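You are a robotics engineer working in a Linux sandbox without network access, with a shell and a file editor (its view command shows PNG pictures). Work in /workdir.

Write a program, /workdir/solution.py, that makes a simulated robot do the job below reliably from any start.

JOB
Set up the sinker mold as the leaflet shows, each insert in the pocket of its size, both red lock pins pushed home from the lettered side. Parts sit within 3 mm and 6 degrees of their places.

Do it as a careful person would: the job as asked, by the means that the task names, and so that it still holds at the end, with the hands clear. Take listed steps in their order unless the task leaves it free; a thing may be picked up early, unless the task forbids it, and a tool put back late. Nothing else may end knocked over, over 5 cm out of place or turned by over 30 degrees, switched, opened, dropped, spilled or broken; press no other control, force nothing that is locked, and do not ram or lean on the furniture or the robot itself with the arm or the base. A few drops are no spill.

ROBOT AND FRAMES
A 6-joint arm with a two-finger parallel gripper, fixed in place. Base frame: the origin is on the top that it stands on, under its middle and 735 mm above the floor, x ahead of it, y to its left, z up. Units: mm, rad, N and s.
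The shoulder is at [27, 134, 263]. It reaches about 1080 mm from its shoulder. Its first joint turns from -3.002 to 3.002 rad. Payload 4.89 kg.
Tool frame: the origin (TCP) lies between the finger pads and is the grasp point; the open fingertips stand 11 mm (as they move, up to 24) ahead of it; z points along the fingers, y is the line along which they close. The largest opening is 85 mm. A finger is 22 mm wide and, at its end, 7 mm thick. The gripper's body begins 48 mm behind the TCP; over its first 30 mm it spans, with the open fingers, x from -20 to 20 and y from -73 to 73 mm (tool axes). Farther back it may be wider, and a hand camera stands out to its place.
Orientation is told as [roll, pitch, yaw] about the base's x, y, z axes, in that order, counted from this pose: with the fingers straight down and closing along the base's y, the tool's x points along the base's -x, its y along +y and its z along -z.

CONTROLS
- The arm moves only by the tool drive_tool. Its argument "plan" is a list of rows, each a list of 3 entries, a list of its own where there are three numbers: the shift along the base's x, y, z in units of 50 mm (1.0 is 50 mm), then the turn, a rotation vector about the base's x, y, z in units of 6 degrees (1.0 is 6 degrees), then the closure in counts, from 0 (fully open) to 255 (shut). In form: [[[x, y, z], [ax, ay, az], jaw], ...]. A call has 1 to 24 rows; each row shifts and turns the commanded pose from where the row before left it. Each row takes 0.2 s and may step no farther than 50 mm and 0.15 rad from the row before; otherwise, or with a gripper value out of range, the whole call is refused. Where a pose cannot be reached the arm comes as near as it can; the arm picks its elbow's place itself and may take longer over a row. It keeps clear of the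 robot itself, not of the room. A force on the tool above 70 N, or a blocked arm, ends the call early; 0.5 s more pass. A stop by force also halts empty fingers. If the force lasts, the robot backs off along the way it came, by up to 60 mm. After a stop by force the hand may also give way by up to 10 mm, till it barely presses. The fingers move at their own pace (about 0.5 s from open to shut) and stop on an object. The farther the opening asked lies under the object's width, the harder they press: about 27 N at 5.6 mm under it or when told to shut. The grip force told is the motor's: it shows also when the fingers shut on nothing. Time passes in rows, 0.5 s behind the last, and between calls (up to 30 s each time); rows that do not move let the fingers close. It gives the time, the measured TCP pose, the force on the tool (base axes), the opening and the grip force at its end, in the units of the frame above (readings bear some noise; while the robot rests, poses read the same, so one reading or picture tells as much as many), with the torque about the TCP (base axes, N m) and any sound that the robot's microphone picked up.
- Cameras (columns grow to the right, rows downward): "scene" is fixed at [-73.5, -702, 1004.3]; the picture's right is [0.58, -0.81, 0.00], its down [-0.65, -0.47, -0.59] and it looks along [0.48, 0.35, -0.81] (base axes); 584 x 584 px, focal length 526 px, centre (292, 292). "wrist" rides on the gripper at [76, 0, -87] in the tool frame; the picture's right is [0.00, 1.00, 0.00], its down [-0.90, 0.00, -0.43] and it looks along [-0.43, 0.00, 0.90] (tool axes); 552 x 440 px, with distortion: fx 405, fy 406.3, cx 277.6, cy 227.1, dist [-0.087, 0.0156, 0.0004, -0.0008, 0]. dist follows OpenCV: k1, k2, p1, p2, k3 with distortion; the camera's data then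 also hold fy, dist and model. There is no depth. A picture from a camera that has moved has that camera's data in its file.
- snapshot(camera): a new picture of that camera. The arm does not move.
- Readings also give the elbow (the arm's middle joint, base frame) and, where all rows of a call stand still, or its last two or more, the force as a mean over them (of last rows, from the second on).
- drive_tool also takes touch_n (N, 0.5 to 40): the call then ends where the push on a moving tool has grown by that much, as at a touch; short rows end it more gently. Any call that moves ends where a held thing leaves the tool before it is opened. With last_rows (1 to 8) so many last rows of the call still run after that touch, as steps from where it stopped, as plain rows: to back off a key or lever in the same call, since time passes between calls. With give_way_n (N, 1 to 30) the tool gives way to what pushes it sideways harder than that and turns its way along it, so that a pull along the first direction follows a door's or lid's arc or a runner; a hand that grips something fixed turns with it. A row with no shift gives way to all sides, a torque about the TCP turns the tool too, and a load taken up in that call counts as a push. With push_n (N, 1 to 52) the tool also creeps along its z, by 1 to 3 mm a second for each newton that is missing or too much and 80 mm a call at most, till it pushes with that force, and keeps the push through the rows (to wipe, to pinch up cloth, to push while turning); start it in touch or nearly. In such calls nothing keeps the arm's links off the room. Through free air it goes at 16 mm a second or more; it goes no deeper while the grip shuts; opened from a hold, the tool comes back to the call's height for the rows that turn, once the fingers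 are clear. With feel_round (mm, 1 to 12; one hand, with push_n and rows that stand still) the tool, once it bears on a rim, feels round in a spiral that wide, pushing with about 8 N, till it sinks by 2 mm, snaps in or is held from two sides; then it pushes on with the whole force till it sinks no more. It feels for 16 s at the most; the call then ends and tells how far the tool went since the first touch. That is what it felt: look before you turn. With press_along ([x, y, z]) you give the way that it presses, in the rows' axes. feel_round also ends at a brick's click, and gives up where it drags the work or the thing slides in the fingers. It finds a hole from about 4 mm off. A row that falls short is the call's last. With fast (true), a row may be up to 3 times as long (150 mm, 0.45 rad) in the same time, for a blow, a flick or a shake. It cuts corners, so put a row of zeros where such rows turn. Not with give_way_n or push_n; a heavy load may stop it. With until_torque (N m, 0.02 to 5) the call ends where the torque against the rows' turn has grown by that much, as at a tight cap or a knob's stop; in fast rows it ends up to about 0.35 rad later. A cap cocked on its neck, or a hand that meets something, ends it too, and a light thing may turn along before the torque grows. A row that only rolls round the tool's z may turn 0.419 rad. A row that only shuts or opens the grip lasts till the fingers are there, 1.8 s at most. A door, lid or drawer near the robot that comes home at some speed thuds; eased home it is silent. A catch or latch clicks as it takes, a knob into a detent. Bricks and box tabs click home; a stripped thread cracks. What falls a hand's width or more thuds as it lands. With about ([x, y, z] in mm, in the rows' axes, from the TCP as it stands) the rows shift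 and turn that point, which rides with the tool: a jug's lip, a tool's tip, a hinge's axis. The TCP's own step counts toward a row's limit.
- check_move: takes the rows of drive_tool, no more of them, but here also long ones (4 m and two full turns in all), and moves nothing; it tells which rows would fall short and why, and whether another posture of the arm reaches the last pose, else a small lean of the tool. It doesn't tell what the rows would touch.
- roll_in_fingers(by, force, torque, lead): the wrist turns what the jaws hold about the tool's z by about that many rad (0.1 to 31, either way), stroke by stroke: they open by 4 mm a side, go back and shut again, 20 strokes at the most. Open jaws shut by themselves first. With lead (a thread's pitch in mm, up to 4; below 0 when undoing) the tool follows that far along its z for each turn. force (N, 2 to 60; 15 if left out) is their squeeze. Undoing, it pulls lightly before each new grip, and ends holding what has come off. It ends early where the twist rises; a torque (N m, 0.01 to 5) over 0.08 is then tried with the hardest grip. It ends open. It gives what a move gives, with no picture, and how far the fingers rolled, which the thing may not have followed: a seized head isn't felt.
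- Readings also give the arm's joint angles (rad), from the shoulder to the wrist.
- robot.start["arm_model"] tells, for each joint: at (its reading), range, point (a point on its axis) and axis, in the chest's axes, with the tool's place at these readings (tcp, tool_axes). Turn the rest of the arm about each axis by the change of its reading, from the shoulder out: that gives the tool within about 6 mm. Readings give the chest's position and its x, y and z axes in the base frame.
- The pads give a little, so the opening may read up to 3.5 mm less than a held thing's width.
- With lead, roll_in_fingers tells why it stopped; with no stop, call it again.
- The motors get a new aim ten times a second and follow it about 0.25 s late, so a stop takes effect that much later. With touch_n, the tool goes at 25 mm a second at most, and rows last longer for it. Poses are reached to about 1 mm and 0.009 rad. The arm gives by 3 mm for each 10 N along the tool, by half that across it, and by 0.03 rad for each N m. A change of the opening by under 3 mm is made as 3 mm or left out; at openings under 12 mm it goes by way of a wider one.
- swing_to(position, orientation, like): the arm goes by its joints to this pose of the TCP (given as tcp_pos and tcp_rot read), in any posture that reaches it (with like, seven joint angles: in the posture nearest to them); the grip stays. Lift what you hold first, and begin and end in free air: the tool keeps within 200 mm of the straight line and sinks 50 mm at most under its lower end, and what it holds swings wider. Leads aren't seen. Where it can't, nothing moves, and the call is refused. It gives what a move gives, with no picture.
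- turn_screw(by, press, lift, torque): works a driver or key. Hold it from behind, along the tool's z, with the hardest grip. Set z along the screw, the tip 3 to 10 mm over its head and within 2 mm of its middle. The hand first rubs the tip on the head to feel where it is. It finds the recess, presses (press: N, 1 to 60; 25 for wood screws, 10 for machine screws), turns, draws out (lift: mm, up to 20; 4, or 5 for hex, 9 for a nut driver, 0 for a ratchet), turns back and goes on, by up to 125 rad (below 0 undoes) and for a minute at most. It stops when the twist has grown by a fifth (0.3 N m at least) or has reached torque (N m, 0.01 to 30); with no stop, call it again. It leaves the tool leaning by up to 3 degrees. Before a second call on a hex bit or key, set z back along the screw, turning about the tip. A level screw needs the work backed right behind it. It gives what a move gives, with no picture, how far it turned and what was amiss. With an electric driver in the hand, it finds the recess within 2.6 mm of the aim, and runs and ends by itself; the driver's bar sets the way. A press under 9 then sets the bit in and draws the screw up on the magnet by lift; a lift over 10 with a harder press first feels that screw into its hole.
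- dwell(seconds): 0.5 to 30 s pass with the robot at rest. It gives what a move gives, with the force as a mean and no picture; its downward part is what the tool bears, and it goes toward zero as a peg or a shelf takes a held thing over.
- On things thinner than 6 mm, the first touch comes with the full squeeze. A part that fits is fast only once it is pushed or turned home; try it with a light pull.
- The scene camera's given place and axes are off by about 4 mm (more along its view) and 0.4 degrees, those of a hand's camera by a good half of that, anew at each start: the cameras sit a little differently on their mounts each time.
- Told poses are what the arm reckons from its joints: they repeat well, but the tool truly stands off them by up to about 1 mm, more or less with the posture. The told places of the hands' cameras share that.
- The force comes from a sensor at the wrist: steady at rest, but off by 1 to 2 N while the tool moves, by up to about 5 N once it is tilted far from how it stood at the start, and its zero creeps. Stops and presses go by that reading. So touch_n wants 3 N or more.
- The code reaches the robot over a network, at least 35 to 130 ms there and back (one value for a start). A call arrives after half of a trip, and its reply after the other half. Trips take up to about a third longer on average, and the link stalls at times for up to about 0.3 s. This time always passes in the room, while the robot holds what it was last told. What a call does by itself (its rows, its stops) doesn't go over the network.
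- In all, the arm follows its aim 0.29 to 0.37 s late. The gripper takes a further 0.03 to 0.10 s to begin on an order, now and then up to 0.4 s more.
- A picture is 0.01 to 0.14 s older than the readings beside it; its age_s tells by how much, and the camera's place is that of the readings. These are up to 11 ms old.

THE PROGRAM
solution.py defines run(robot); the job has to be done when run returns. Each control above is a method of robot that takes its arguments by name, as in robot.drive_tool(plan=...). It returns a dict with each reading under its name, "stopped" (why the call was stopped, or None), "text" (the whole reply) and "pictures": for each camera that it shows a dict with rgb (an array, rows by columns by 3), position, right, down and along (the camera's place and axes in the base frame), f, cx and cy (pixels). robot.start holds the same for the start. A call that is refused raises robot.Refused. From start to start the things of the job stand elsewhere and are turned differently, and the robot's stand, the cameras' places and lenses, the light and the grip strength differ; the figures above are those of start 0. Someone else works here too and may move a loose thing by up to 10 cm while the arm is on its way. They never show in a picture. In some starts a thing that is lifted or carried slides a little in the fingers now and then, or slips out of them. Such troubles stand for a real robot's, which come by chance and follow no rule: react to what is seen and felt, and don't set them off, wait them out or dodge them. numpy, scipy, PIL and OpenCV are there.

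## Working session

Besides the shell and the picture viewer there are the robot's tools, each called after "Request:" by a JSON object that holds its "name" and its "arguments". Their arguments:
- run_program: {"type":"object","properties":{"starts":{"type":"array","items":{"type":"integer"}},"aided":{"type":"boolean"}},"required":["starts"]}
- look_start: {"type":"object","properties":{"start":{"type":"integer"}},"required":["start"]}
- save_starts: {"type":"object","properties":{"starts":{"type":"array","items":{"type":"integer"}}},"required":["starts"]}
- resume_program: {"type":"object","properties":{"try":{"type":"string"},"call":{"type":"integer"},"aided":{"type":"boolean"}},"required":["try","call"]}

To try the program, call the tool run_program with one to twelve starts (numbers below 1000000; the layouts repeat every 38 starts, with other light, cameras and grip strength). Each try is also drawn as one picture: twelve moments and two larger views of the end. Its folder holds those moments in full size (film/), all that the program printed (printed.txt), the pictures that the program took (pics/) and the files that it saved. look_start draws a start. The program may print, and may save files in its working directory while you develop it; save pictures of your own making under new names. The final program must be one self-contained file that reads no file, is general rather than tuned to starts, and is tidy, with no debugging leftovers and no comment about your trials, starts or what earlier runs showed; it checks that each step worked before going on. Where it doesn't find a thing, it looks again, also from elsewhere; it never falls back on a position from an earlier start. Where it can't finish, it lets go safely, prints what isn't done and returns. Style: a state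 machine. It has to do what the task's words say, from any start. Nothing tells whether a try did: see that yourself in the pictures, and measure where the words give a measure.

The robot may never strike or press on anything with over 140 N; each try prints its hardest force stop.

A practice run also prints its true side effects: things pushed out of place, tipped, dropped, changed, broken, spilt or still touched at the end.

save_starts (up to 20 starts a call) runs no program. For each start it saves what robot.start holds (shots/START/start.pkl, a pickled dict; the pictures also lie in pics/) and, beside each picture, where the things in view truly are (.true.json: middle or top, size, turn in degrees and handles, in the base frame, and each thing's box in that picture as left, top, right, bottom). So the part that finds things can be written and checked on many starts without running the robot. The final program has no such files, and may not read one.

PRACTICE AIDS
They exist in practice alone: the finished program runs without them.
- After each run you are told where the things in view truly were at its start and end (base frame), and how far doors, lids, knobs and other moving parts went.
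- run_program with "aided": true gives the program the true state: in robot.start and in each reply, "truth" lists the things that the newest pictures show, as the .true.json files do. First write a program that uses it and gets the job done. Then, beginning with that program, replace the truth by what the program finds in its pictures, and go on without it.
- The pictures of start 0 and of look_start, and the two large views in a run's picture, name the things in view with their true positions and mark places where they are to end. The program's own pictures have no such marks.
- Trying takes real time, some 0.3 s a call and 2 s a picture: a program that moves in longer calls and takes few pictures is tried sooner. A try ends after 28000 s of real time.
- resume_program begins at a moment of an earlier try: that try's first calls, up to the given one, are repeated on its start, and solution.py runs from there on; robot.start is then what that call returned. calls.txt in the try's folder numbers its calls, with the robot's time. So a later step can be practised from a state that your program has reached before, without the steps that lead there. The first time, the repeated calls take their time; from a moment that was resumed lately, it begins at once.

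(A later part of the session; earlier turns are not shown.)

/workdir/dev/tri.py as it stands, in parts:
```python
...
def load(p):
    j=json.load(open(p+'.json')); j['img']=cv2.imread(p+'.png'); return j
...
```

View /workdir/view/a.png

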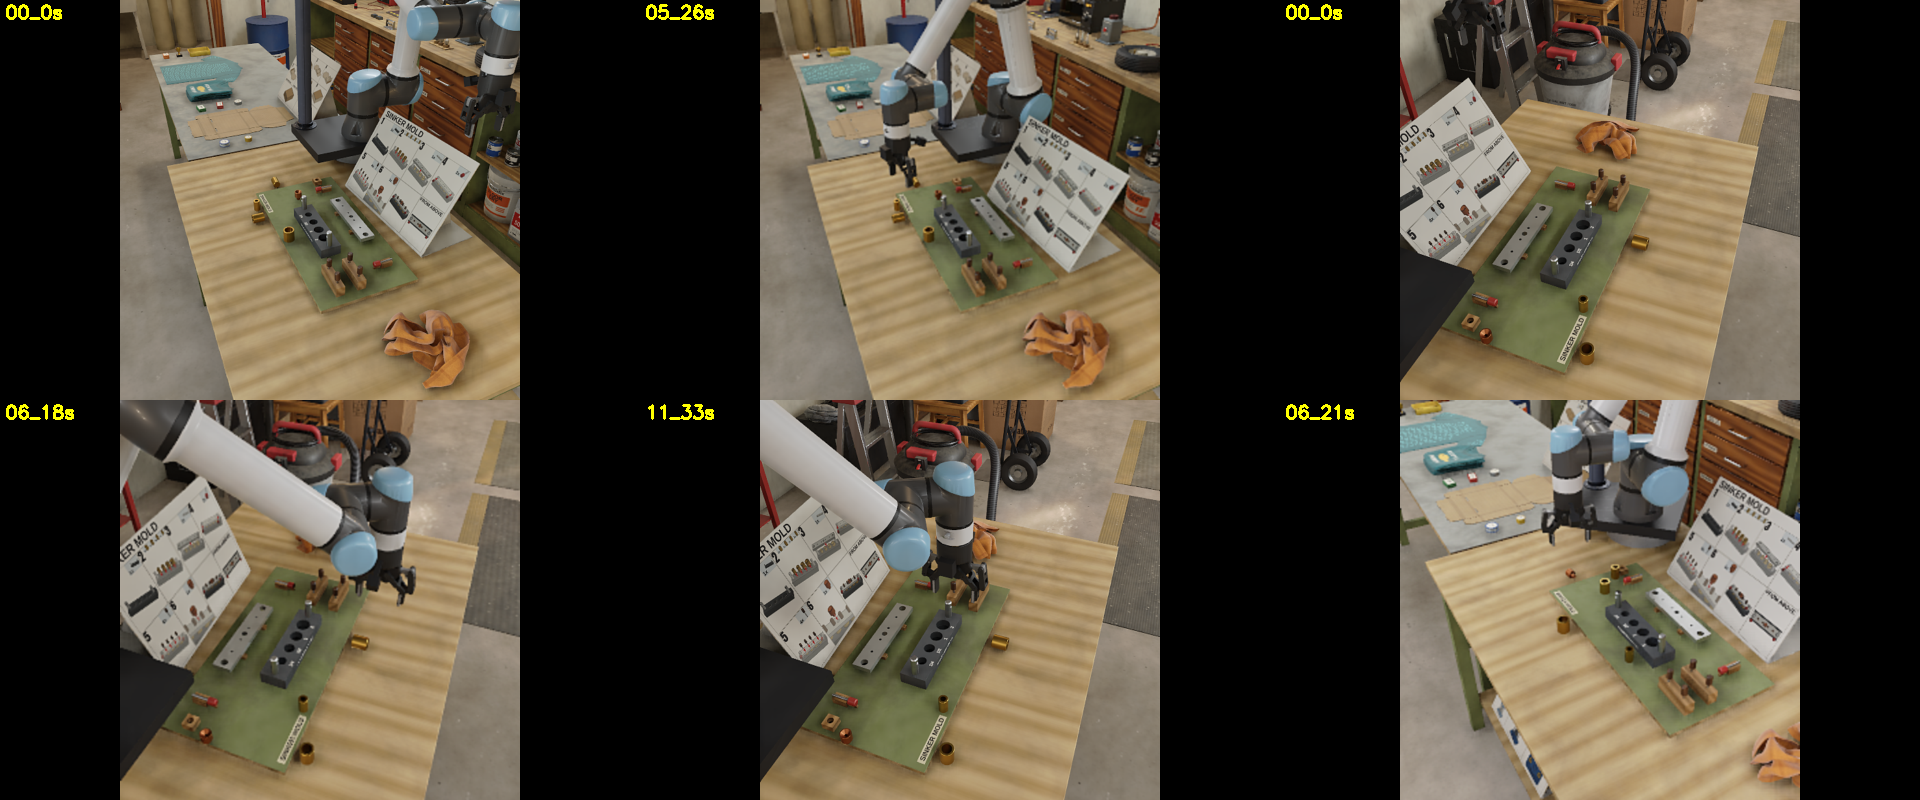

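```bash
cd /workdir; ls; ls runs src dev view | head -120; cat src/10_geometry.py
```

```text
dev
pics
runs
shots
solution.py
src
start0
view
dev:
arm_v0.py
ba0.py
core0.py
exp_base.py
grid.py
mont.py
tab.py
tri.py

runs:
002_start1
004_start1
005_start1
006_start1
007_start1
008_start1
009_start2
010_start12
010_start17
010_start18
010_start19
010_start22
010_start23
010_start26
010_start28
010_start29
010_start33
010_start5
010_start6

src:
10_geometry.py

view:
a.png
b.png
c.png
d.png
m0.png
m1.png
m12.png
m18.png
m6.png


# ---------------------------------------------------------------- geometry

X, Y, Z = np.eye(3)
DOWN = np.diag([-1.0, 1.0, -1.0])


def vec(*values):
    return np.array(values, float)


def unit(v):
    return v / max(np.linalg.norm(v), 1e-9)


def turn(rotvec):
    return cv2.Rodrigues(np.asarray(rotvec, float))[0]


def rotvec_of(R):
    return Rotation.from_matrix(R).as_rotvec()


def angle(a, b):
    """Angle between two directions, in degrees."""
    return math.degrees(math.acos(np.clip(unit(a) @ unit(b), -1, 1)))


def swing(a, b):
    """Rotation vector of the shortest turn from direction a to direction b."""
    axis = np.cross(a, b)
    if np.linalg.norm(axis) < 1e-6:
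        axis = np.cross(a, Y if abs(unit(a)[1]) < 0.9 else X)
    return unit(axis) * math.radians(angle(a, b))


def heading(degrees):
    return vec(math.cos(math.radians(degrees)), math.sin(math.radians(degrees)), 0)


class Pose:
    """A rigid frame: origin p and axes R (columns), in its parent's frame."""

    def __init__(self, p=(0, 0, 0), R=np.eye(3)):
        self.p, self.R = np.array(p, float), np.array(R, float)

    @classmethod
    def level(cls, p, degrees):
        return cls(p, turn(Z * math.radians(degrees)))

    @classmethod
    def along(cls, p, axis):
        return cls(p, turn(swing(Z, axis)))

    x = property(lambda self: self.R[:, 0])
    y = property(lambda self: self.R[:, 1])
    z = property(lambda self: self.R[:, 2])
    yaw = property(lambda self: math.degrees(math.atan2(self.R[1, 0], self.R[0, 0])))

    def __call__(self, points):
        return np.asarray(points, float) @ self.R.T + self.p

    def local(self, points):
        return (np.asarray(points, float) - self.p) @ self.R

    def __matmul__(self, other):
        return Pose(self(other.p), self.R @ other.R)

    def __add__(self, shift):
        return Pose(self.p + shift, self.R)

    def inverse(self):
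        return Pose(-self.p @ self.R, self.R.T)

    def nudged(self, step):
        """Shifted by step[:3] and turned about its origin by step[3:], in the parent's axes."""
        return Pose(self.p + step[:3], turn(step[3:]) @ self.R)


def tool_pose(p, yaw, lean=0.0):
    """The tool at p, its camera facing the heading yaw, its fingers leant forward by lean (degrees)."""
    return Pose(p, turn(Z * math.radians(yaw)) @ turn(-Y * math.radians(lean)) @ DOWN)
```

```bash
cd /workdir; cat dev/arm_v0.py; cat dev/exp_base.py; cat dev/core0.py; cat dev/ba0.py
```

```text
class Kinematics:
    def __init__(self, start):
        model, chest = start["arm_model"], np.array(start["chest position"])
        point, axis = np.array(model["point"]) + chest, np.array(model["axis"])
        side = axis[1]
        flat = point - np.outer(point @ side, side)
        self.origin = point[0]
        self.offset = (point[6] - point[0]) @ side
        self.upper, self.fore, self.wrist = (np.linalg.norm(flat[i] - flat[j]) for i, j in ((3, 1), (4, 3), (6, 5)))
        self.hand = np.linalg.norm(np.array(model["tcp"]) + chest - point[6])
        self.range = np.array(model["range"])[[0, 1, 3, 4, 5, 6]]
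    def solve(self, tool):
        centre = tool.p - self.hand * tool.z
        d = centre - self.origin
        q1 = math.atan2(d[1], d[0]) - math.asin(min(1, self.offset / math.hypot(d[0], d[1])))
        out = heading(math.degrees(q1)); side = np.cross(Z, out)
        a5 = unit(np.cross(side, tool.z))
        knuckle = centre + self.wrist * a5
        r, h = (knuckle - self.origin) @ out, (knuckle - self.origin)[2]
        c = (r * r + h * h - self.upper ** 2 - self.fore ** 2) / (2 * self.upper * self.fore)
        q3 = math.acos(np.clip(c, -1, 1))
        q2 = math.atan2(r, h) - math.atan2(self.fore * math.sin(q3), self.upper + self.fore * math.cos(q3))
        q4 = q2 + q3 + math.atan2(a5 @ Z, -a5 @ out) * -1
        q5 = math.acos(np.clip(tool.z @ side, -1, 1))
        q6 = math.atan2(np.cross(a5, tool.x) @ tool.z, a5 @ tool.x)
        return vec(q1, q2, q3, q4, q5, q6)
    def split(self, tool):
        tilt = swing(-Z, tool.z)
        yaw = math.radians(Pose(R=turn(-tilt) @ tool.R @ DOWN).yaw)
        q = self.solve(tool)
        return np.r_[tool.p, tilt, yaw + 2 * math.pi * round((q[0] - q[5] - yaw) / (2 * math.pi))]
def join(v): return Pose(v[:3], turn(v[3:6]) @ turn(Z * v[6]) @ DOWN)
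class Arm:
    def __init__(s, robot):
        s.robot = robot; s.kin = Kinematics(robot.start); s.read(robot.start); s.aim = s.tool; s.jaw = 0
    def read(s, r):
        s.r = r; s.tool = Pose(r["tcp_pos"], Rotation.from_euler("xyz", r["tcp_rot"]).as_matrix() @ DOWN)
    def go(s, *goals, **k):
        poses = []; a = s.kin.split(s.aim)
        for g in goals:
            b = s.kin.split(g)
            n = int(max(np.linalg.norm((b - a)[:3]) / 48, (np.linalg.norm((b - a)[3:6]) + abs(b - a)[6]) / 0.145)) + 1
            poses += [join(a + (b - a) * (i + 1) / n) for i in range(n)]; a = b
        rows = []
        for q in poses:
            d = np.round(q.p - s.aim.p, 1); rv = np.round(rotvec_of(q.R @ s.aim.R.T), 3)
            s.aim = s.aim.nudged(np.r_[d, rv]); rows.append([list(d / 50), list(rv / math.radians(6)), s.jaw])
        rows += [[[0, 0, 0], [0, 0, 0], s.jaw]] * k.pop('rest', 0)
        for i in range(0, len(rows), 24):
            s.read(s.robot.drive_tool(plan=rows[i:i + 24], **k))
        print(s.r['clock'], np.round(s.tool.p - s.aim.p, 1), np.round(rotvec_of(s.tool.R @ s.aim.R.T), 3), np.round(s.kin.solve(s.tool) - np.array(s.r['joint angles'])[[0, 1, 3, 4, 5, 6]], 2), s.r['stopped'] or '')
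import numpy as np
from scipy.spatial.transform import Rotation as Rot
DOWN=np.diag([-1.,1,-1])
def E(yaw,tilt=0): return (Rot.from_euler('z',yaw,degrees=True)*Rot.from_euler('y',-tilt,degrees=True)).as_matrix()@DOWN
class Arm:
    def __init__(s,robot):
        s.robot=robot; s.read(robot.start); s.cp,s.cR=s.p,s.R; s.jaw=0 if s.r['grasp_force']<5 else 255
    def read(s,r):
        s.r=r; s.p=np.array(r['tcp_pos']); s.R=Rot.from_euler('xyz',r['tcp_rot']).as_matrix()@DOWN
    def show(s,tag=''):
        r=s.r; print(tag,r['clock'],r['tcp_pos'],r['tcp_rot'],'gap',r['finger_gap'],r['grasp_force'],'F',r['ft_force'],r.get('mean force',''),r['wrist_torque'],r['stopped'] or '', *[f'{k}: {v}' for k,v in r.items() if k not in ('stopped','text','clock','tcp_pos','tcp_rot','ft_force','mean force','wrist_torque','finger_gap','grasp_force','joint angles','elbow',"joints allow a turn about the tool's z of",'chest position','chest axes','pictures','truth','arm_model')])
    def go(s,p,R=None,step=45,tag=None,**k):
        R=s.cR if R is None else R; p=np.array(p,float)
        d=p-s.cp; rv=Rot.from_matrix(R@s.cR.T).as_rotvec()
        n=int(max(np.linalg.norm(d)/step,np.linalg.norm(rv)/0.14,0))+1
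        rows=[[list(d/n/50),list(rv/n/np.radians(6)),s.jaw]]*n
        for i in range(0,n,24):
            s.read(s.robot.drive_tool(plan=rows[i:i+24],**k))
            if s.r['stopped']: break
        s.cp,s.cR=p,R
        if s.r['stopped']: s.cp=s.p
        if tag or s.r['stopped']: s.show(tag)
    def by(s,d,**k): s.go(s.cp+d,**k)
    def still(s,n=2,tag=None,**k):
        s.read(s.robot.drive_tool(plan=[[[0,0,0],[0,0,0],s.jaw]]*n,**k))
        if k: s.cp=s.p
        if tag: s.show(tag)
    def grip(s,gap,tag=None):
        s.jaw=int(np.clip(round((85.2-gap)*3),0,255)); s.still(1,tag)
    def snap(s,*names,cam='wrist'):
        r=s.robot.snapshot(camera=cam)
        for t in r.get('truth',[]):
            if any(n in t['name'] for n in names): print('   T',t['name'],t['centre'],t['yaw'],t['tilt'])
import json, glob, numpy as np, cv2
from scipy.spatial.transform import Rotation as Rot
from scipy.optimize import least_squares
def loadpic(p):
    j=json.load(open(p[:-4]+'.json')); j['rgb']=cv2.imread(p)[:,:,::-1].copy(); return j
def proj(c,P,he=np.zeros(7)):
    A=np.array([c['right'],c['down'],c['along']]).T
    q=(P-np.array(c['position']))@A-he[:3]
    q=q@Rot.from_rotvec(he[3:6]/100).as_matrix()
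    x,y=q[:,0]/q[:,2],q[:,1]/q[:,2]; r2=x*x+y*y
    k1,k2,p1,p2,k3=c.get('dist',[0]*5); s=1+r2*(k1+r2*(k2+r2*k3))
    xd=x*s+2*p1*x*y+p2*(r2+2*x*x); yd=y*s+p1*(r2+2*y*y)+2*p2*x*y
    g=1+he[6]/100
    return np.c_[c['f']*g*xd+c['cx'],c.get('fy',c['f'])*g*yd+c['cy']]
def edges(img,uv,n,reach):
    s=np.arange(-reach-1,reach+1.01,0.5)
    g=(uv[:,None]+n[:,None]*s[None,:,None]).astype(np.float32)
    pr=cv2.remap(img,g[...,0],g[...,1],cv2.INTER_CUBIC)
    d=np.linalg.norm(pr[:,2:]-pr[:,:-2],axis=2); s=s[1:-1]
    k=np.clip(d.argmax(1),1,len(s)-2); i=np.arange(len(uv))
    a,b,c=d[i,k-1],d[i,k],d[i,k+1]
    off=s[k]+0.25*np.clip((a-c)/np.minimum(a-2*b+c,-1e-6),-2,2)
    return off,b*((b>=a)&(b>=c))
import sys; sys.path.insert(0,'dev')
from core0 import *
P='runs/004_start1/pics/'
V=[loadpic(P+f'{k:03d}_wrist.png') for k in (0,3,25,27,34,41,17,19)]
for v in V: v['img']=cv2.GaussianBlur(v['rgb'].astype(np.float32),(0,0),0.7)
names=dict(bx=495,by=-347,byaw=0,bz=40,r0=11,r1=13,r2=15,r3=17,pa=20,pb=60,postx=94,postr=6,postz=88,px=485,py=-227,pyaw=0,qa=20,qb=60,qx=94,rs=3,rc=6.5,rp=8.5,bw=30,bl=108,pw=22,pl=108)
keys=list(names); x0=np.r_[np.zeros(7),list(names.values())].astype(float); x0[:3]=0
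t=np.linspace(0,2*np.pi,40,endpoint=False)
def model(x,dt=0):
    m=dict(zip(keys,x[7:])); out=[]
    def C(cx,cy,z,r): return np.c_[cx+r*np.cos(t+dt),cy+r*np.sin(t+dt),0*t+z]
    def L(a,b): return np.array(a)+np.outer(np.linspace(.05,.95,40)+dt*.1,np.array(b)-np.array(a))
    B=[C(a,0,m['bz'],m[f'r{i}']) for i,a in enumerate((-m['pb'],-m['pa'],m['pa'],m['pb']))]+[C(s*m['postx'],0,m['postz'],m['postr']) for s in(-1,1)]
    w,l,z=m['bw'],m['bl'],m['bz']
    B+=[L((-70,w,z),(70,w,z)),L((-l,-w,z),(l,-w,z)),L((-l,-w,z),(-l,0,z)),L((l,-w,z),(l,0,z))]
    Q=[C(a,0,34,m['rs']) for a in(-m['qb'],-m['qa'],m['qa'],m['qb'])]+[C(0,0,34,m['rc'])]+[C(s*m['qx'],0,34,m['rp']) for s in(-1,1)]
    w,l=m['pw'],m['pl']; Q+=[L((-l,w,34),(l,w,34)),L((-l,-w,34),(l,-w,34)),L((-l,-w,34),(-l,w,34)),L((l,-w,34),(l,w,34))]
    B=Rot.from_euler('z',m['byaw'],degrees=True).apply(np.vstack(B))+[m['bx'],m['by'],0]
    Q=Rot.from_euler('z',m['pyaw'],degrees=True).apply(np.vstack(Q))+[m['px'],m['py'],0]
    return np.vstack([B,Q])
x=x0.copy(); x[0]=-1
for it,reach in enumerate((7,5,4,3,2,2,2)):
    obs=[]
    for v in V:
        uv=proj(v,model(x),x[:7]); tt=proj(v,model(x,0.01),x[:7])-uv; n=np.c_[-tt[:,1],tt[:,0]]; n/=np.linalg.norm(n,axis=1)[:,None]
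        ok=(uv[:,0]>8)&(uv[:,0]<544)&(uv[:,1]>8)&(uv[:,1]<432)&~((uv[:,1]>280)&((uv[:,0]<150)|(uv[:,0]>410)))&(np.linalg.norm(model(x)-v['position'],axis=1)<400)
        i=np.nonzero(ok)[0]; off,st=edges(v['img'],uv[i],n[i],reach); k=st>6; i=i[k]
        obs.append((v,i,n[i],uv[i]+n[i]*off[k,None]))
    def res(y):
        M=model(y); return np.concatenate([((proj(v,M[i],y[:7])-tg)*n).sum(1) for v,i,n,tg in obs]+[(y[:7])*0.2,(y[7:]-x0[7:])*(3 if it<2 else 0.01)*np.array([k not in('bx','by','px','py') for k in keys])])
    r=least_squares(res,x,loss='cauchy',f_scale=0.3*reach/2); x=r.x
    print(reach,np.median(np.abs(r.fun)))
print(np.round(x[:7],2)); print({k:round(float(a),2) for k,a in zip(keys,x[7:])})
ims=[]
for v,i,n,tg in obs[2:6]:
    im=cv2.resize(v['rgb'][:,:,::-1],None,fx=1.6,fy=1.6,interpolation=cv2.INTER_CUBIC)
    for u in proj(v,model(x)[i],x[:7]): cv2.circle(im,tuple(np.round((u+.5)*1.6-.5).astype(int)),1,(0,0,255),-1)
    ims.append(im)
cv2.imwrite('view/a.png',np.vstack([np.hstack(ims[:2]),np.hstack(ims[2:])]))
```

```bash
cd /workdir; cat runs/008_start1/solution.py; cat solution.py; ls runs/010_start5 runs/010_start5/pics
```

```text
import numpy as np
from scipy.spatial.transform import Rotation as Rot
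DOWN=np.diag([-1.,1,-1])
def E(yaw,tilt=0): return (Rot.from_euler('z',yaw,degrees=True)*Rot.from_euler('y',-tilt,degrees=True)).as_matrix()@DOWN
class Arm:
    def __init__(s,robot):
        s.robot=robot; s.read(robot.start); s.cp,s.cR=s.p,s.R; s.jaw=0 if s.r['grasp_force']<5 else 255
    def read(s,r):
        s.r=r; s.p=np.array(r['tcp_pos']); s.R=Rot.from_euler('xyz',r['tcp_rot']).as_matrix()@DOWN
    def show(s,tag=''):
        r=s.r; print(tag,r['clock'],r['tcp_pos'],r['tcp_rot'],'gap',r['finger_gap'],r['grasp_force'],'F',r['ft_force'],r.get('mean force',''),r['wrist_torque'],r['stopped'] or '', *[f'{k}: {v}' for k,v in r.items() if k not in ('stopped','text','clock','tcp_pos','tcp_rot','ft_force','mean force','wrist_torque','finger_gap','grasp_force','joint angles','elbow',"joints allow a turn about the tool's z of",'chest position','chest axes','pictures','truth','arm_model')])
    def go(s,p,R=None,step=45,tag=None,**k):
        R=s.cR if R is None else R; p=np.array(p,float)
        d=p-s.cp; rv=Rot.from_matrix(R@s.cR.T).as_rotvec()
        n=int(max(np.linalg.norm(d)/step,np.linalg.norm(rv)/0.14,0))+1
        rows=[[list(d/n/50),list(rv/n/np.radians(6)),s.jaw]]*n
        for i in range(0,n,24):
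            s.read(s.robot.drive_tool(plan=rows[i:i+24],**k))
            if s.r['stopped']: break
        s.cp,s.cR=p,R
        if s.r['stopped']: s.cp=s.p
        if tag or s.r['stopped']: s.show(tag)
    def by(s,d,**k): s.go(s.cp+d,**k)
    def still(s,n=2,tag=None,**k):
        s.read(s.robot.drive_tool(plan=[[[0,0,0],[0,0,0],s.jaw]]*n,**k))
        if k: s.cp=s.p
        if tag: s.show(tag)
    def grip(s,gap,tag=None):
        s.jaw=int(np.clip(round((85.2-gap)*3),0,255)); s.still(1,tag)
    def snap(s,*names,cam='wrist'):
        r=s.robot.snapshot(camera=cam)
        for t in r.get('truth',[]):
            if any(n in t['name'] for n in names): print('   T',t['name'],t['centre'],t['yaw'],t['tilt'])
def run(robot):
    a=Arm(robot)
    Z=np.array([0,0,1.]); Y=np.array([0,1.,0])
    def enter(P,way,depth,tag,pre=3):
        P=np.array(P,float)
        u=np.array([1.,0,0]); v=np.cross(way,u)
        for o in [(0,0)]+[(.8*np.cos(t),.8*np.sin(t)) for t in np.arange(6)*1.047]+[(1.6*np.cos(t),1.6*np.sin(t)) for t in np.arange(10)*.628]:
            Q=P+u*o[0]+v*o[1]
            a.go(Q-way*(pre+1)); a.still(3); f0=np.array(a.r['mean force']); ok=True
            for s in np.arange(-pre,5.1,1.0):
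                err=a.p-a.cp; err-=way*(err@way)
                a.go(Q+way*s-err); f=np.array(a.r['ft_force'])-f0
                print('   ',tag,np.round(o,1),s,np.round(a.p-P,1),np.round(f,1))
                if -f@way>2.2: ok=False; break
            if ok:
                a.by(way*(depth-5+3),step=2,touch_n=4,tag=tag+' in'); return True
        return False
    def pick(p,R,d,hz=130,extra=14):
        a.go([*a.cp[:2],hz]); a.grip(d+extra); a.go([p[0],p[1],hz],R); a.go([p[0],p[1],p[2]+35]); a.snap()
        a.go(np.array(p)+Z*2); a.go(np.array(p)-(a.p-a.cp)); a.grip(0,'grip'); a.snap(); a.go([p[0],p[1],hz],step=20,tag='lift')
    def drop(d,*n):
        a.grip(d+8,'open'); a.by([0,0,45],step=20); a.snap(*n)
    for (x,y,z),d,px,n in (((314,-327,48),20,435,'quarter'),((353,-469,36),24,475,'half'),((496,-433,48),28,515,'one'),((186,-436,36),32,555,'two')):
        pick([x,y,z+9],E(0),d,150); a.go([px,-347,150]); a.go([px,-347,95]); a.snap(n)
        enter([px,-347,42+45],-Z,18,n); drop(d,n,'block')
    pick([485,-227,46],E(0),44,140,10); a.go([495,-347,140]); a.go([495,-347,118]); a.snap('plate')
    enter([495,-347,88+24],-Z,28,'plate'); drop(44,'plate','block')
    for x,px in ((295,401),(695,589)):
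        pick([x,-260,42],E(-90),16,130); a.go([px,-415,130]); a.go([px,-415,92]); a.snap('lock')
        enter([px,-355-54,76+15],Y,26,'lock',pre=2); drop(16,'lock','block')
    for (x,y),px in (((675.5,-386),435),((729,-387),475),((675,-326),515),((730,-326),555)):
        pick([x,y,80],E(0),14,160); a.go([px,-347,160]); a.go([px,-347,143]); a.snap('core')
        enter([px,-347,72+64],-Z,36,'core'); drop(14,'block')
    pick([491,-173,50],E(90),22,160); a.go([495,-347,160],E(0)); a.go([495,-347,118]); a.snap('cup')
    enter([495,-347,72+38],-Z,10,'cup'); drop(22,'cup','core')
    a.go([495,-347,180]); a.go([495,-330,150],E(90)); a.snap(); a.snap(cam='scene')
import math, json, time
import numpy as np, cv2
from scipy.spatial.transform import Rotation


# ---------------------------------------------------------------- geometry

X, Y, Z = np.eye(3)
DOWN = np.diag([-1.0, 1.0, -1.0])


def vec(*values):
    return np.array(values, float)


def unit(v):
    return v / max(np.linalg.norm(v), 1e-9)


def turn(rotvec):
    return cv2.Rodrigues(np.asarray(rotvec, float))[0]


def rotvec_of(R):
    return Rotation.from_matrix(R).as_rotvec()


def angle(a, b):
    """Angle between two directions, in degrees."""
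    return math.degrees(math.acos(np.clip(unit(a) @ unit(b), -1, 1)))


def swing(a, b):
    """Rotation vector of the shortest turn from direction a to direction b."""
    axis = np.cross(a, b)
    if np.linalg.norm(axis) < 1e-6:
        axis = np.cross(a, Y if abs(unit(a)[1]) < 0.9 else X)
    return unit(axis) * math.radians(angle(a, b))


def heading(degrees):
    return vec(math.cos(math.radians(degrees)), math.sin(math.radians(degrees)), 0)


class Pose:
    """A rigid frame: origin p and axes R (columns), in its parent's frame."""

    def __init__(self, p=(0, 0, 0), R=np.eye(3)):
        self.p, self.R = np.array(p, float), np.array(R, float)

    @classmethod
    def level(cls, p, degrees):
        return cls(p, turn(Z * math.radians(degrees)))

    @classmethod
    def along(cls, p, axis):
        return cls(p, turn(swing(Z, axis)))

    x = property(lambda self: self.R[:, 0])
    y = property(lambda self: self.R[:, 1])
    z = property(lambda self: self.R[:, 2])
    yaw = property(lambda self: math.degrees(math.atan2(self.R[1, 0], self.R[0, 0])))

    def __call__(self, points):
        return np.asarray(points, float) @ self.R.T + self.p

    def local(self, points):
        return (np.asarray(points, float) - self.p) @ self.R

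    def __matmul__(self, other):
        return Pose(self(other.p), self.R @ other.R)

    def __add__(self, shift):
        return Pose(self.p + shift, self.R)

    def inverse(self):
        return Pose(-self.p @ self.R, self.R.T)

    def nudged(self, step):
        """Shifted by step[:3] and turned about its origin by step[3:], in the parent's axes."""
        return Pose(self.p + step[:3], turn(step[3:]) @ self.R)


def tool_pose(p, yaw, lean=0.0):
    """The tool at p, its camera facing the heading yaw, its fingers leant forward by lean (degrees)."""
    return Pose(p, turn(Z * math.radians(yaw)) @ turn(-Y * math.radians(lean)) @ DOWN)
class Kinematics:
    def __init__(self, start):
        model, chest = start["arm_model"], np.array(start["chest position"])
        point, axis = np.array(model["point"]) + chest, np.array(model["axis"])
        side = axis[1]
        flat = point - np.outer(point @ side, side)
        self.origin = point[0]
        self.offset = (point[6] - point[0]) @ side
        self.upper, self.fore, self.wrist = (np.linalg.norm(flat[i] - flat[j]) for i, j in ((3, 1), (4, 3), (6, 5)))
        self.hand = np.linalg.norm(np.array(model["tcp"]) + chest - point[6])
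        self.range = np.array(model["range"])[[0, 1, 3, 4, 5, 6]]
    def solve(self, tool):
        centre = tool.p - self.hand * tool.z
        d = centre - self.origin
        q1 = math.atan2(d[1], d[0]) - math.asin(min(1, self.offset / math.hypot(d[0], d[1])))
        out = heading(math.degrees(q1)); side = np.cross(Z, out)
        a5 = unit(np.cross(side, tool.z))
        knuckle = centre + self.wrist * a5
        r, h = (knuckle - self.origin) @ out, (knuckle - self.origin)[2]
        c = (r * r + h * h - self.upper ** 2 - self.fore ** 2) / (2 * self.upper * self.fore)
        q3 = math.acos(np.clip(c, -1, 1))
        q2 = math.atan2(r, h) - math.atan2(self.fore * math.sin(q3), self.upper + self.fore * math.cos(q3))
        q4 = q2 + q3 + math.atan2(a5 @ Z, -a5 @ out) * -1
        q5 = math.acos(np.clip(tool.z @ side, -1, 1))
        q6 = math.atan2(np.cross(a5, tool.x) @ tool.z, a5 @ tool.x)
        return vec(q1, q2, q3, q4, q5, q6)
    def split(self, tool):
        tilt = swing(-Z, tool.z)
        yaw = math.radians(Pose(R=turn(-tilt) @ tool.R @ DOWN).yaw)
        q = self.solve(tool)
        return np.r_[tool.p, tilt, yaw + 2 * math.pi * round((q[0] - q[5] - yaw) / (2 * math.pi))]
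def join(v): return Pose(v[:3], turn(v[3:6]) @ turn(Z * v[6]) @ DOWN)
class Arm:
    def __init__(s, robot):
        s.robot = robot; s.kin = Kinematics(robot.start); s.read(robot.start); s.aim = s.tool; s.jaw = 0
    def read(s, r):
        s.r = r; s.tool = Pose(r["tcp_pos"], Rotation.from_euler("xyz", r["tcp_rot"]).as_matrix() @ DOWN)
    def go(s, *goals, **k):
        poses = []; a = s.kin.split(s.aim)
        for g in goals:
            b = s.kin.split(g)
            n = int(max(np.linalg.norm((b - a)[:3]) / 48, (np.linalg.norm((b - a)[3:6]) + abs(b - a)[6]) / 0.145)) + 1
            poses += [join(a + (b - a) * (i + 1) / n) for i in range(n)]; a = b
        rows = []
        for q in poses:
            d = np.round(q.p - s.aim.p, 1); rv = np.round(rotvec_of(q.R @ s.aim.R.T), 3)
            s.aim = s.aim.nudged(np.r_[d, rv]); rows.append([list(d / 50), list(rv / math.radians(6)), s.jaw])
        rows += [[[0, 0, 0], [0, 0, 0], s.jaw]] * k.pop('rest', 0)
        for i in range(0, len(rows), 24):
            s.read(s.robot.drive_tool(plan=rows[i:i + 24], **k))
        print(s.r['clock'], np.round(s.tool.p - s.aim.p, 1), np.round(rotvec_of(s.tool.R @ s.aim.R.T), 3), np.round(s.kin.solve(s.tool) - np.array(s.r['joint angles'])[[0, 1, 3, 4, 5, 6]], 2), s.r['stopped'] or '')
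def run(robot):
    a=Arm(robot); T={}; log=[]
    def snap(tag):
        r=robot.snapshot(camera='wrist'); log.append(dict(tag=tag,truth=r.get('truth'),tcp=a.r['tcp_pos'],rot=a.r['tcp_rot'],pos=list(r['pictures']['wrist']['position'])))
        for t in r.get('truth',[]): T[t['name']]=t
    for t in robot.start['truth']: T[t['name']]=t
    pl=T['sprue plate']; B=Pose.level([*pl['centre'][:2],0],pl['yaw']); B=Pose(B([10,-120,0]),B.R); w=B.yaw
    up=a.tool+Z*max(0,340-a.tool.p[2])
    a.go(up,tool_pose(B([220,20,340]),w),tool_pose(B([220,20,245]),w),rest=1); snap('survey')
    for x in (40,-140,-310):
        a.go(tool_pose(B([x,20,245]),w),rest=1); snap('survey')
    for n in ('quarter ounce insert','half ounce insert','one ounce insert','two ounce insert','pouring cup'):
        if n not in T: continue
        t=T[n]; c=np.array(t['centre']); 
        if t['tilt']==0 and n[0] not in 'pq': continue
        yaws=[w]
        if t['tilt']!=0:
            yaws.append(w+90 if abs(a.kin.solve(tool_pose([c[0],c[1],120],w+90))[5])<2.95 else w+60)
        for y in yaws:
            a.go(tool_pose([c[0],c[1],125],y),rest=1); snap(n)
    for p,y in (((-25,0,135),0),((0,0,135),-90),((25,0,135),180)):
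        a.go(tool_pose(B(p),w+y),rest=1); snap('block')
    json.dump(log,open('log.json','w'))
runs/010_start5:
calls.txt
film
film.png
log.json
pics
printed.txt
solution.py

runs/010_start5/pics:
000_scene.json
000_scene.png
000_wrist.json
000_wrist.png
002_wrist.json
002_wrist.png
004_wrist.json
004_wrist.png
007_wrist.json
007_wrist.png
009_wrist.json
009_wrist.png
011_wrist.json
011_wrist.png
014_wrist.json
014_wrist.png
016_wrist.json
016_wrist.png
019_wrist.json
019_wrist.png
021_wrist.json
021_wrist.png
024_wrist.json
024_wrist.png
026_wrist.json
026_wrist.png
029_wrist.json
029_wrist.png
031_wrist.json
031_wrist.png
```

View /workdir/start0/pics/000_scene.png

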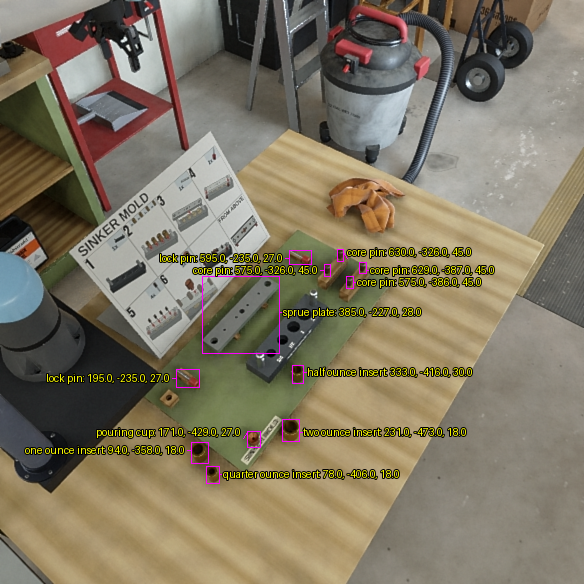

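```bash
cd /workdir; cat dev/grid.py; python dev/grid.py view/a.png 4 0.85 runs/010_start5/pics/0{02,04,07,09,11,14,16,19,21,24,26,29}_wrist.png; python - <<'E'
import json
L=json.load(open('runs/010_start5/log.json'))
for l in L: print(l['tag'],l['tcp'],l['rot'])
print(json.dumps(L[0]['truth'])[:1500])
E
```

```text
import cv2, sys, numpy as np
out=sys.argv[1]; n=int(sys.argv[2]); sc=float(sys.argv[3])
ims=[]
for f in sys.argv[4:]:
    im=cv2.resize(cv2.imread(f),None,fx=sc,fy=sc,interpolation=cv2.INTER_CUBIC)
    cv2.putText(im,f.split('/')[-1][:-4][-24:],(5,18),0,0.6,(0,255,255),2); ims.append(im)
H=max(i.shape[0] for i in ims); W=max(i.shape[1] for i in ims)
ims=[cv2.copyMakeBorder(i,0,H-i.shape[0],0,W-i.shape[1],0) for i in ims]
while len(ims)%n: ims.append(np.zeros_like(ims[0]))
cv2.imwrite(out,np.vstack([np.hstack(ims[i:i+n]) for i in range(0,len(ims),n)]))
survey [715.0, -327.5, 245.5] [-0.002, 0.002, 0.0]
survey [535.3, -326.5, 244.8] [-0.002, 0.0, 0.0]
survey [355.2, -326.8, 244.9] [-0.002, 0.0, 0.0]
survey [185.2, -326.7, 244.6] [0.0, -0.002, 0.0]
quarter ounce insert [177.7, -296.7, 125.4] [0.0, 0.0, 0.0]
one ounce insert [367.1, -137.8, 124.5] [-0.002, 0.0, 0.0]
one ounce insert [367.2, -137.9, 124.9] [0.003, -0.002, 1.573]
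two ounce insert [168.3, -373.5, 124.8] [0.0, -0.007, 0.0]
two ounce insert [168.6, -373.4, 124.6] [0.0, -0.003, 1.047]
pouring cup [310.0, -152.2, 125.2] [-0.002, -0.002, 0.002]
block [469.8, -347.3, 134.8] [0.0, -0.002, 0.004]
block [495.3, -347.3, 134.8] [0.0, -0.003, -1.571]
block [520.1, -346.9, 134.8] [0.002, -0.002, -3.142]
[{"name": "quarter ounce insert", "centre": [178.0, -297.0, 18.0], "size": [20.0, 20.0, 36.0], "yaw": 80.0, "tilt": 0, "foot_top_z": [0.0, 36.0]}, {"name": "half ounce insert", "centre": [510.0, -440.0, 30.0], "size": [24.0, 24.0, 36.0], "yaw": 145.0, "tilt": 0, "foot_top_z": [12.0, 48.0]}, {"name": "one ounce insert", "centre": [367.0, -138.0, 14.0], "size": [28.0, 28.0, 36.0], "yaw": -179.0, "tilt": 90, "foot_top_z": [-6.0, 34.0]}, {"name": "two ounce insert", "centre": [169.0, -373.0, 16.0], "size": [32.0, 32.0, 36.0], "yaw": 95.0, "tilt": 90, "foot_top_z": [-3.0, 35.0]}, {"name": "sprue plate", "centre": [485.0, -227.0, 28.0], "size": [216.0, 44.0, 12.0], "yaw": 0.0, "tilt": 0, "foot_top_z": [22.0, 34.0]}, {"name": "lock pin", "centre": [295.0, -235.0, 27.0], "size": [16.0, 58.0, 16.0], "yaw": 0.0, "tilt": 0, "foot_top_z": [19.0, 35.0]}, {"name": "lock pin", "centre": [695.0, -235.0, 27.0], "size": [16.0, 58.0, 16.0], "yaw": 0.0, "tilt": 0, "foot_top_z": [19.0, 35.0]}, {"name": "core pin", "centre": [675.0, -386.0, 45.0], "size": [14.0, 14.0, 58.0], "yaw": 0.0, "tilt": 2, "foot_top_z": [16.0, 74.0]}, {"name": "core pin", "centre": [729.0, -387.0, 45.0], "size": [14.0, 14.0, 58.0], "yaw": 0.0, "tilt": 2, "foot_top_z": [16.0, 74.0]}, {"name": "core pin", "centre": [675.0, -326.0, 45.0], "size": [14.0, 14.0, 58.0], "yaw": 0.0, "tilt": 2, "foot_top_z": [16.0, 74.0]}, {"name": "core pin", "centre": [730.0, -326.0, 45.0], "size": [14.0, 14.0, 58.0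], "yaw": 0.0, "tilt": 2, "foot
```

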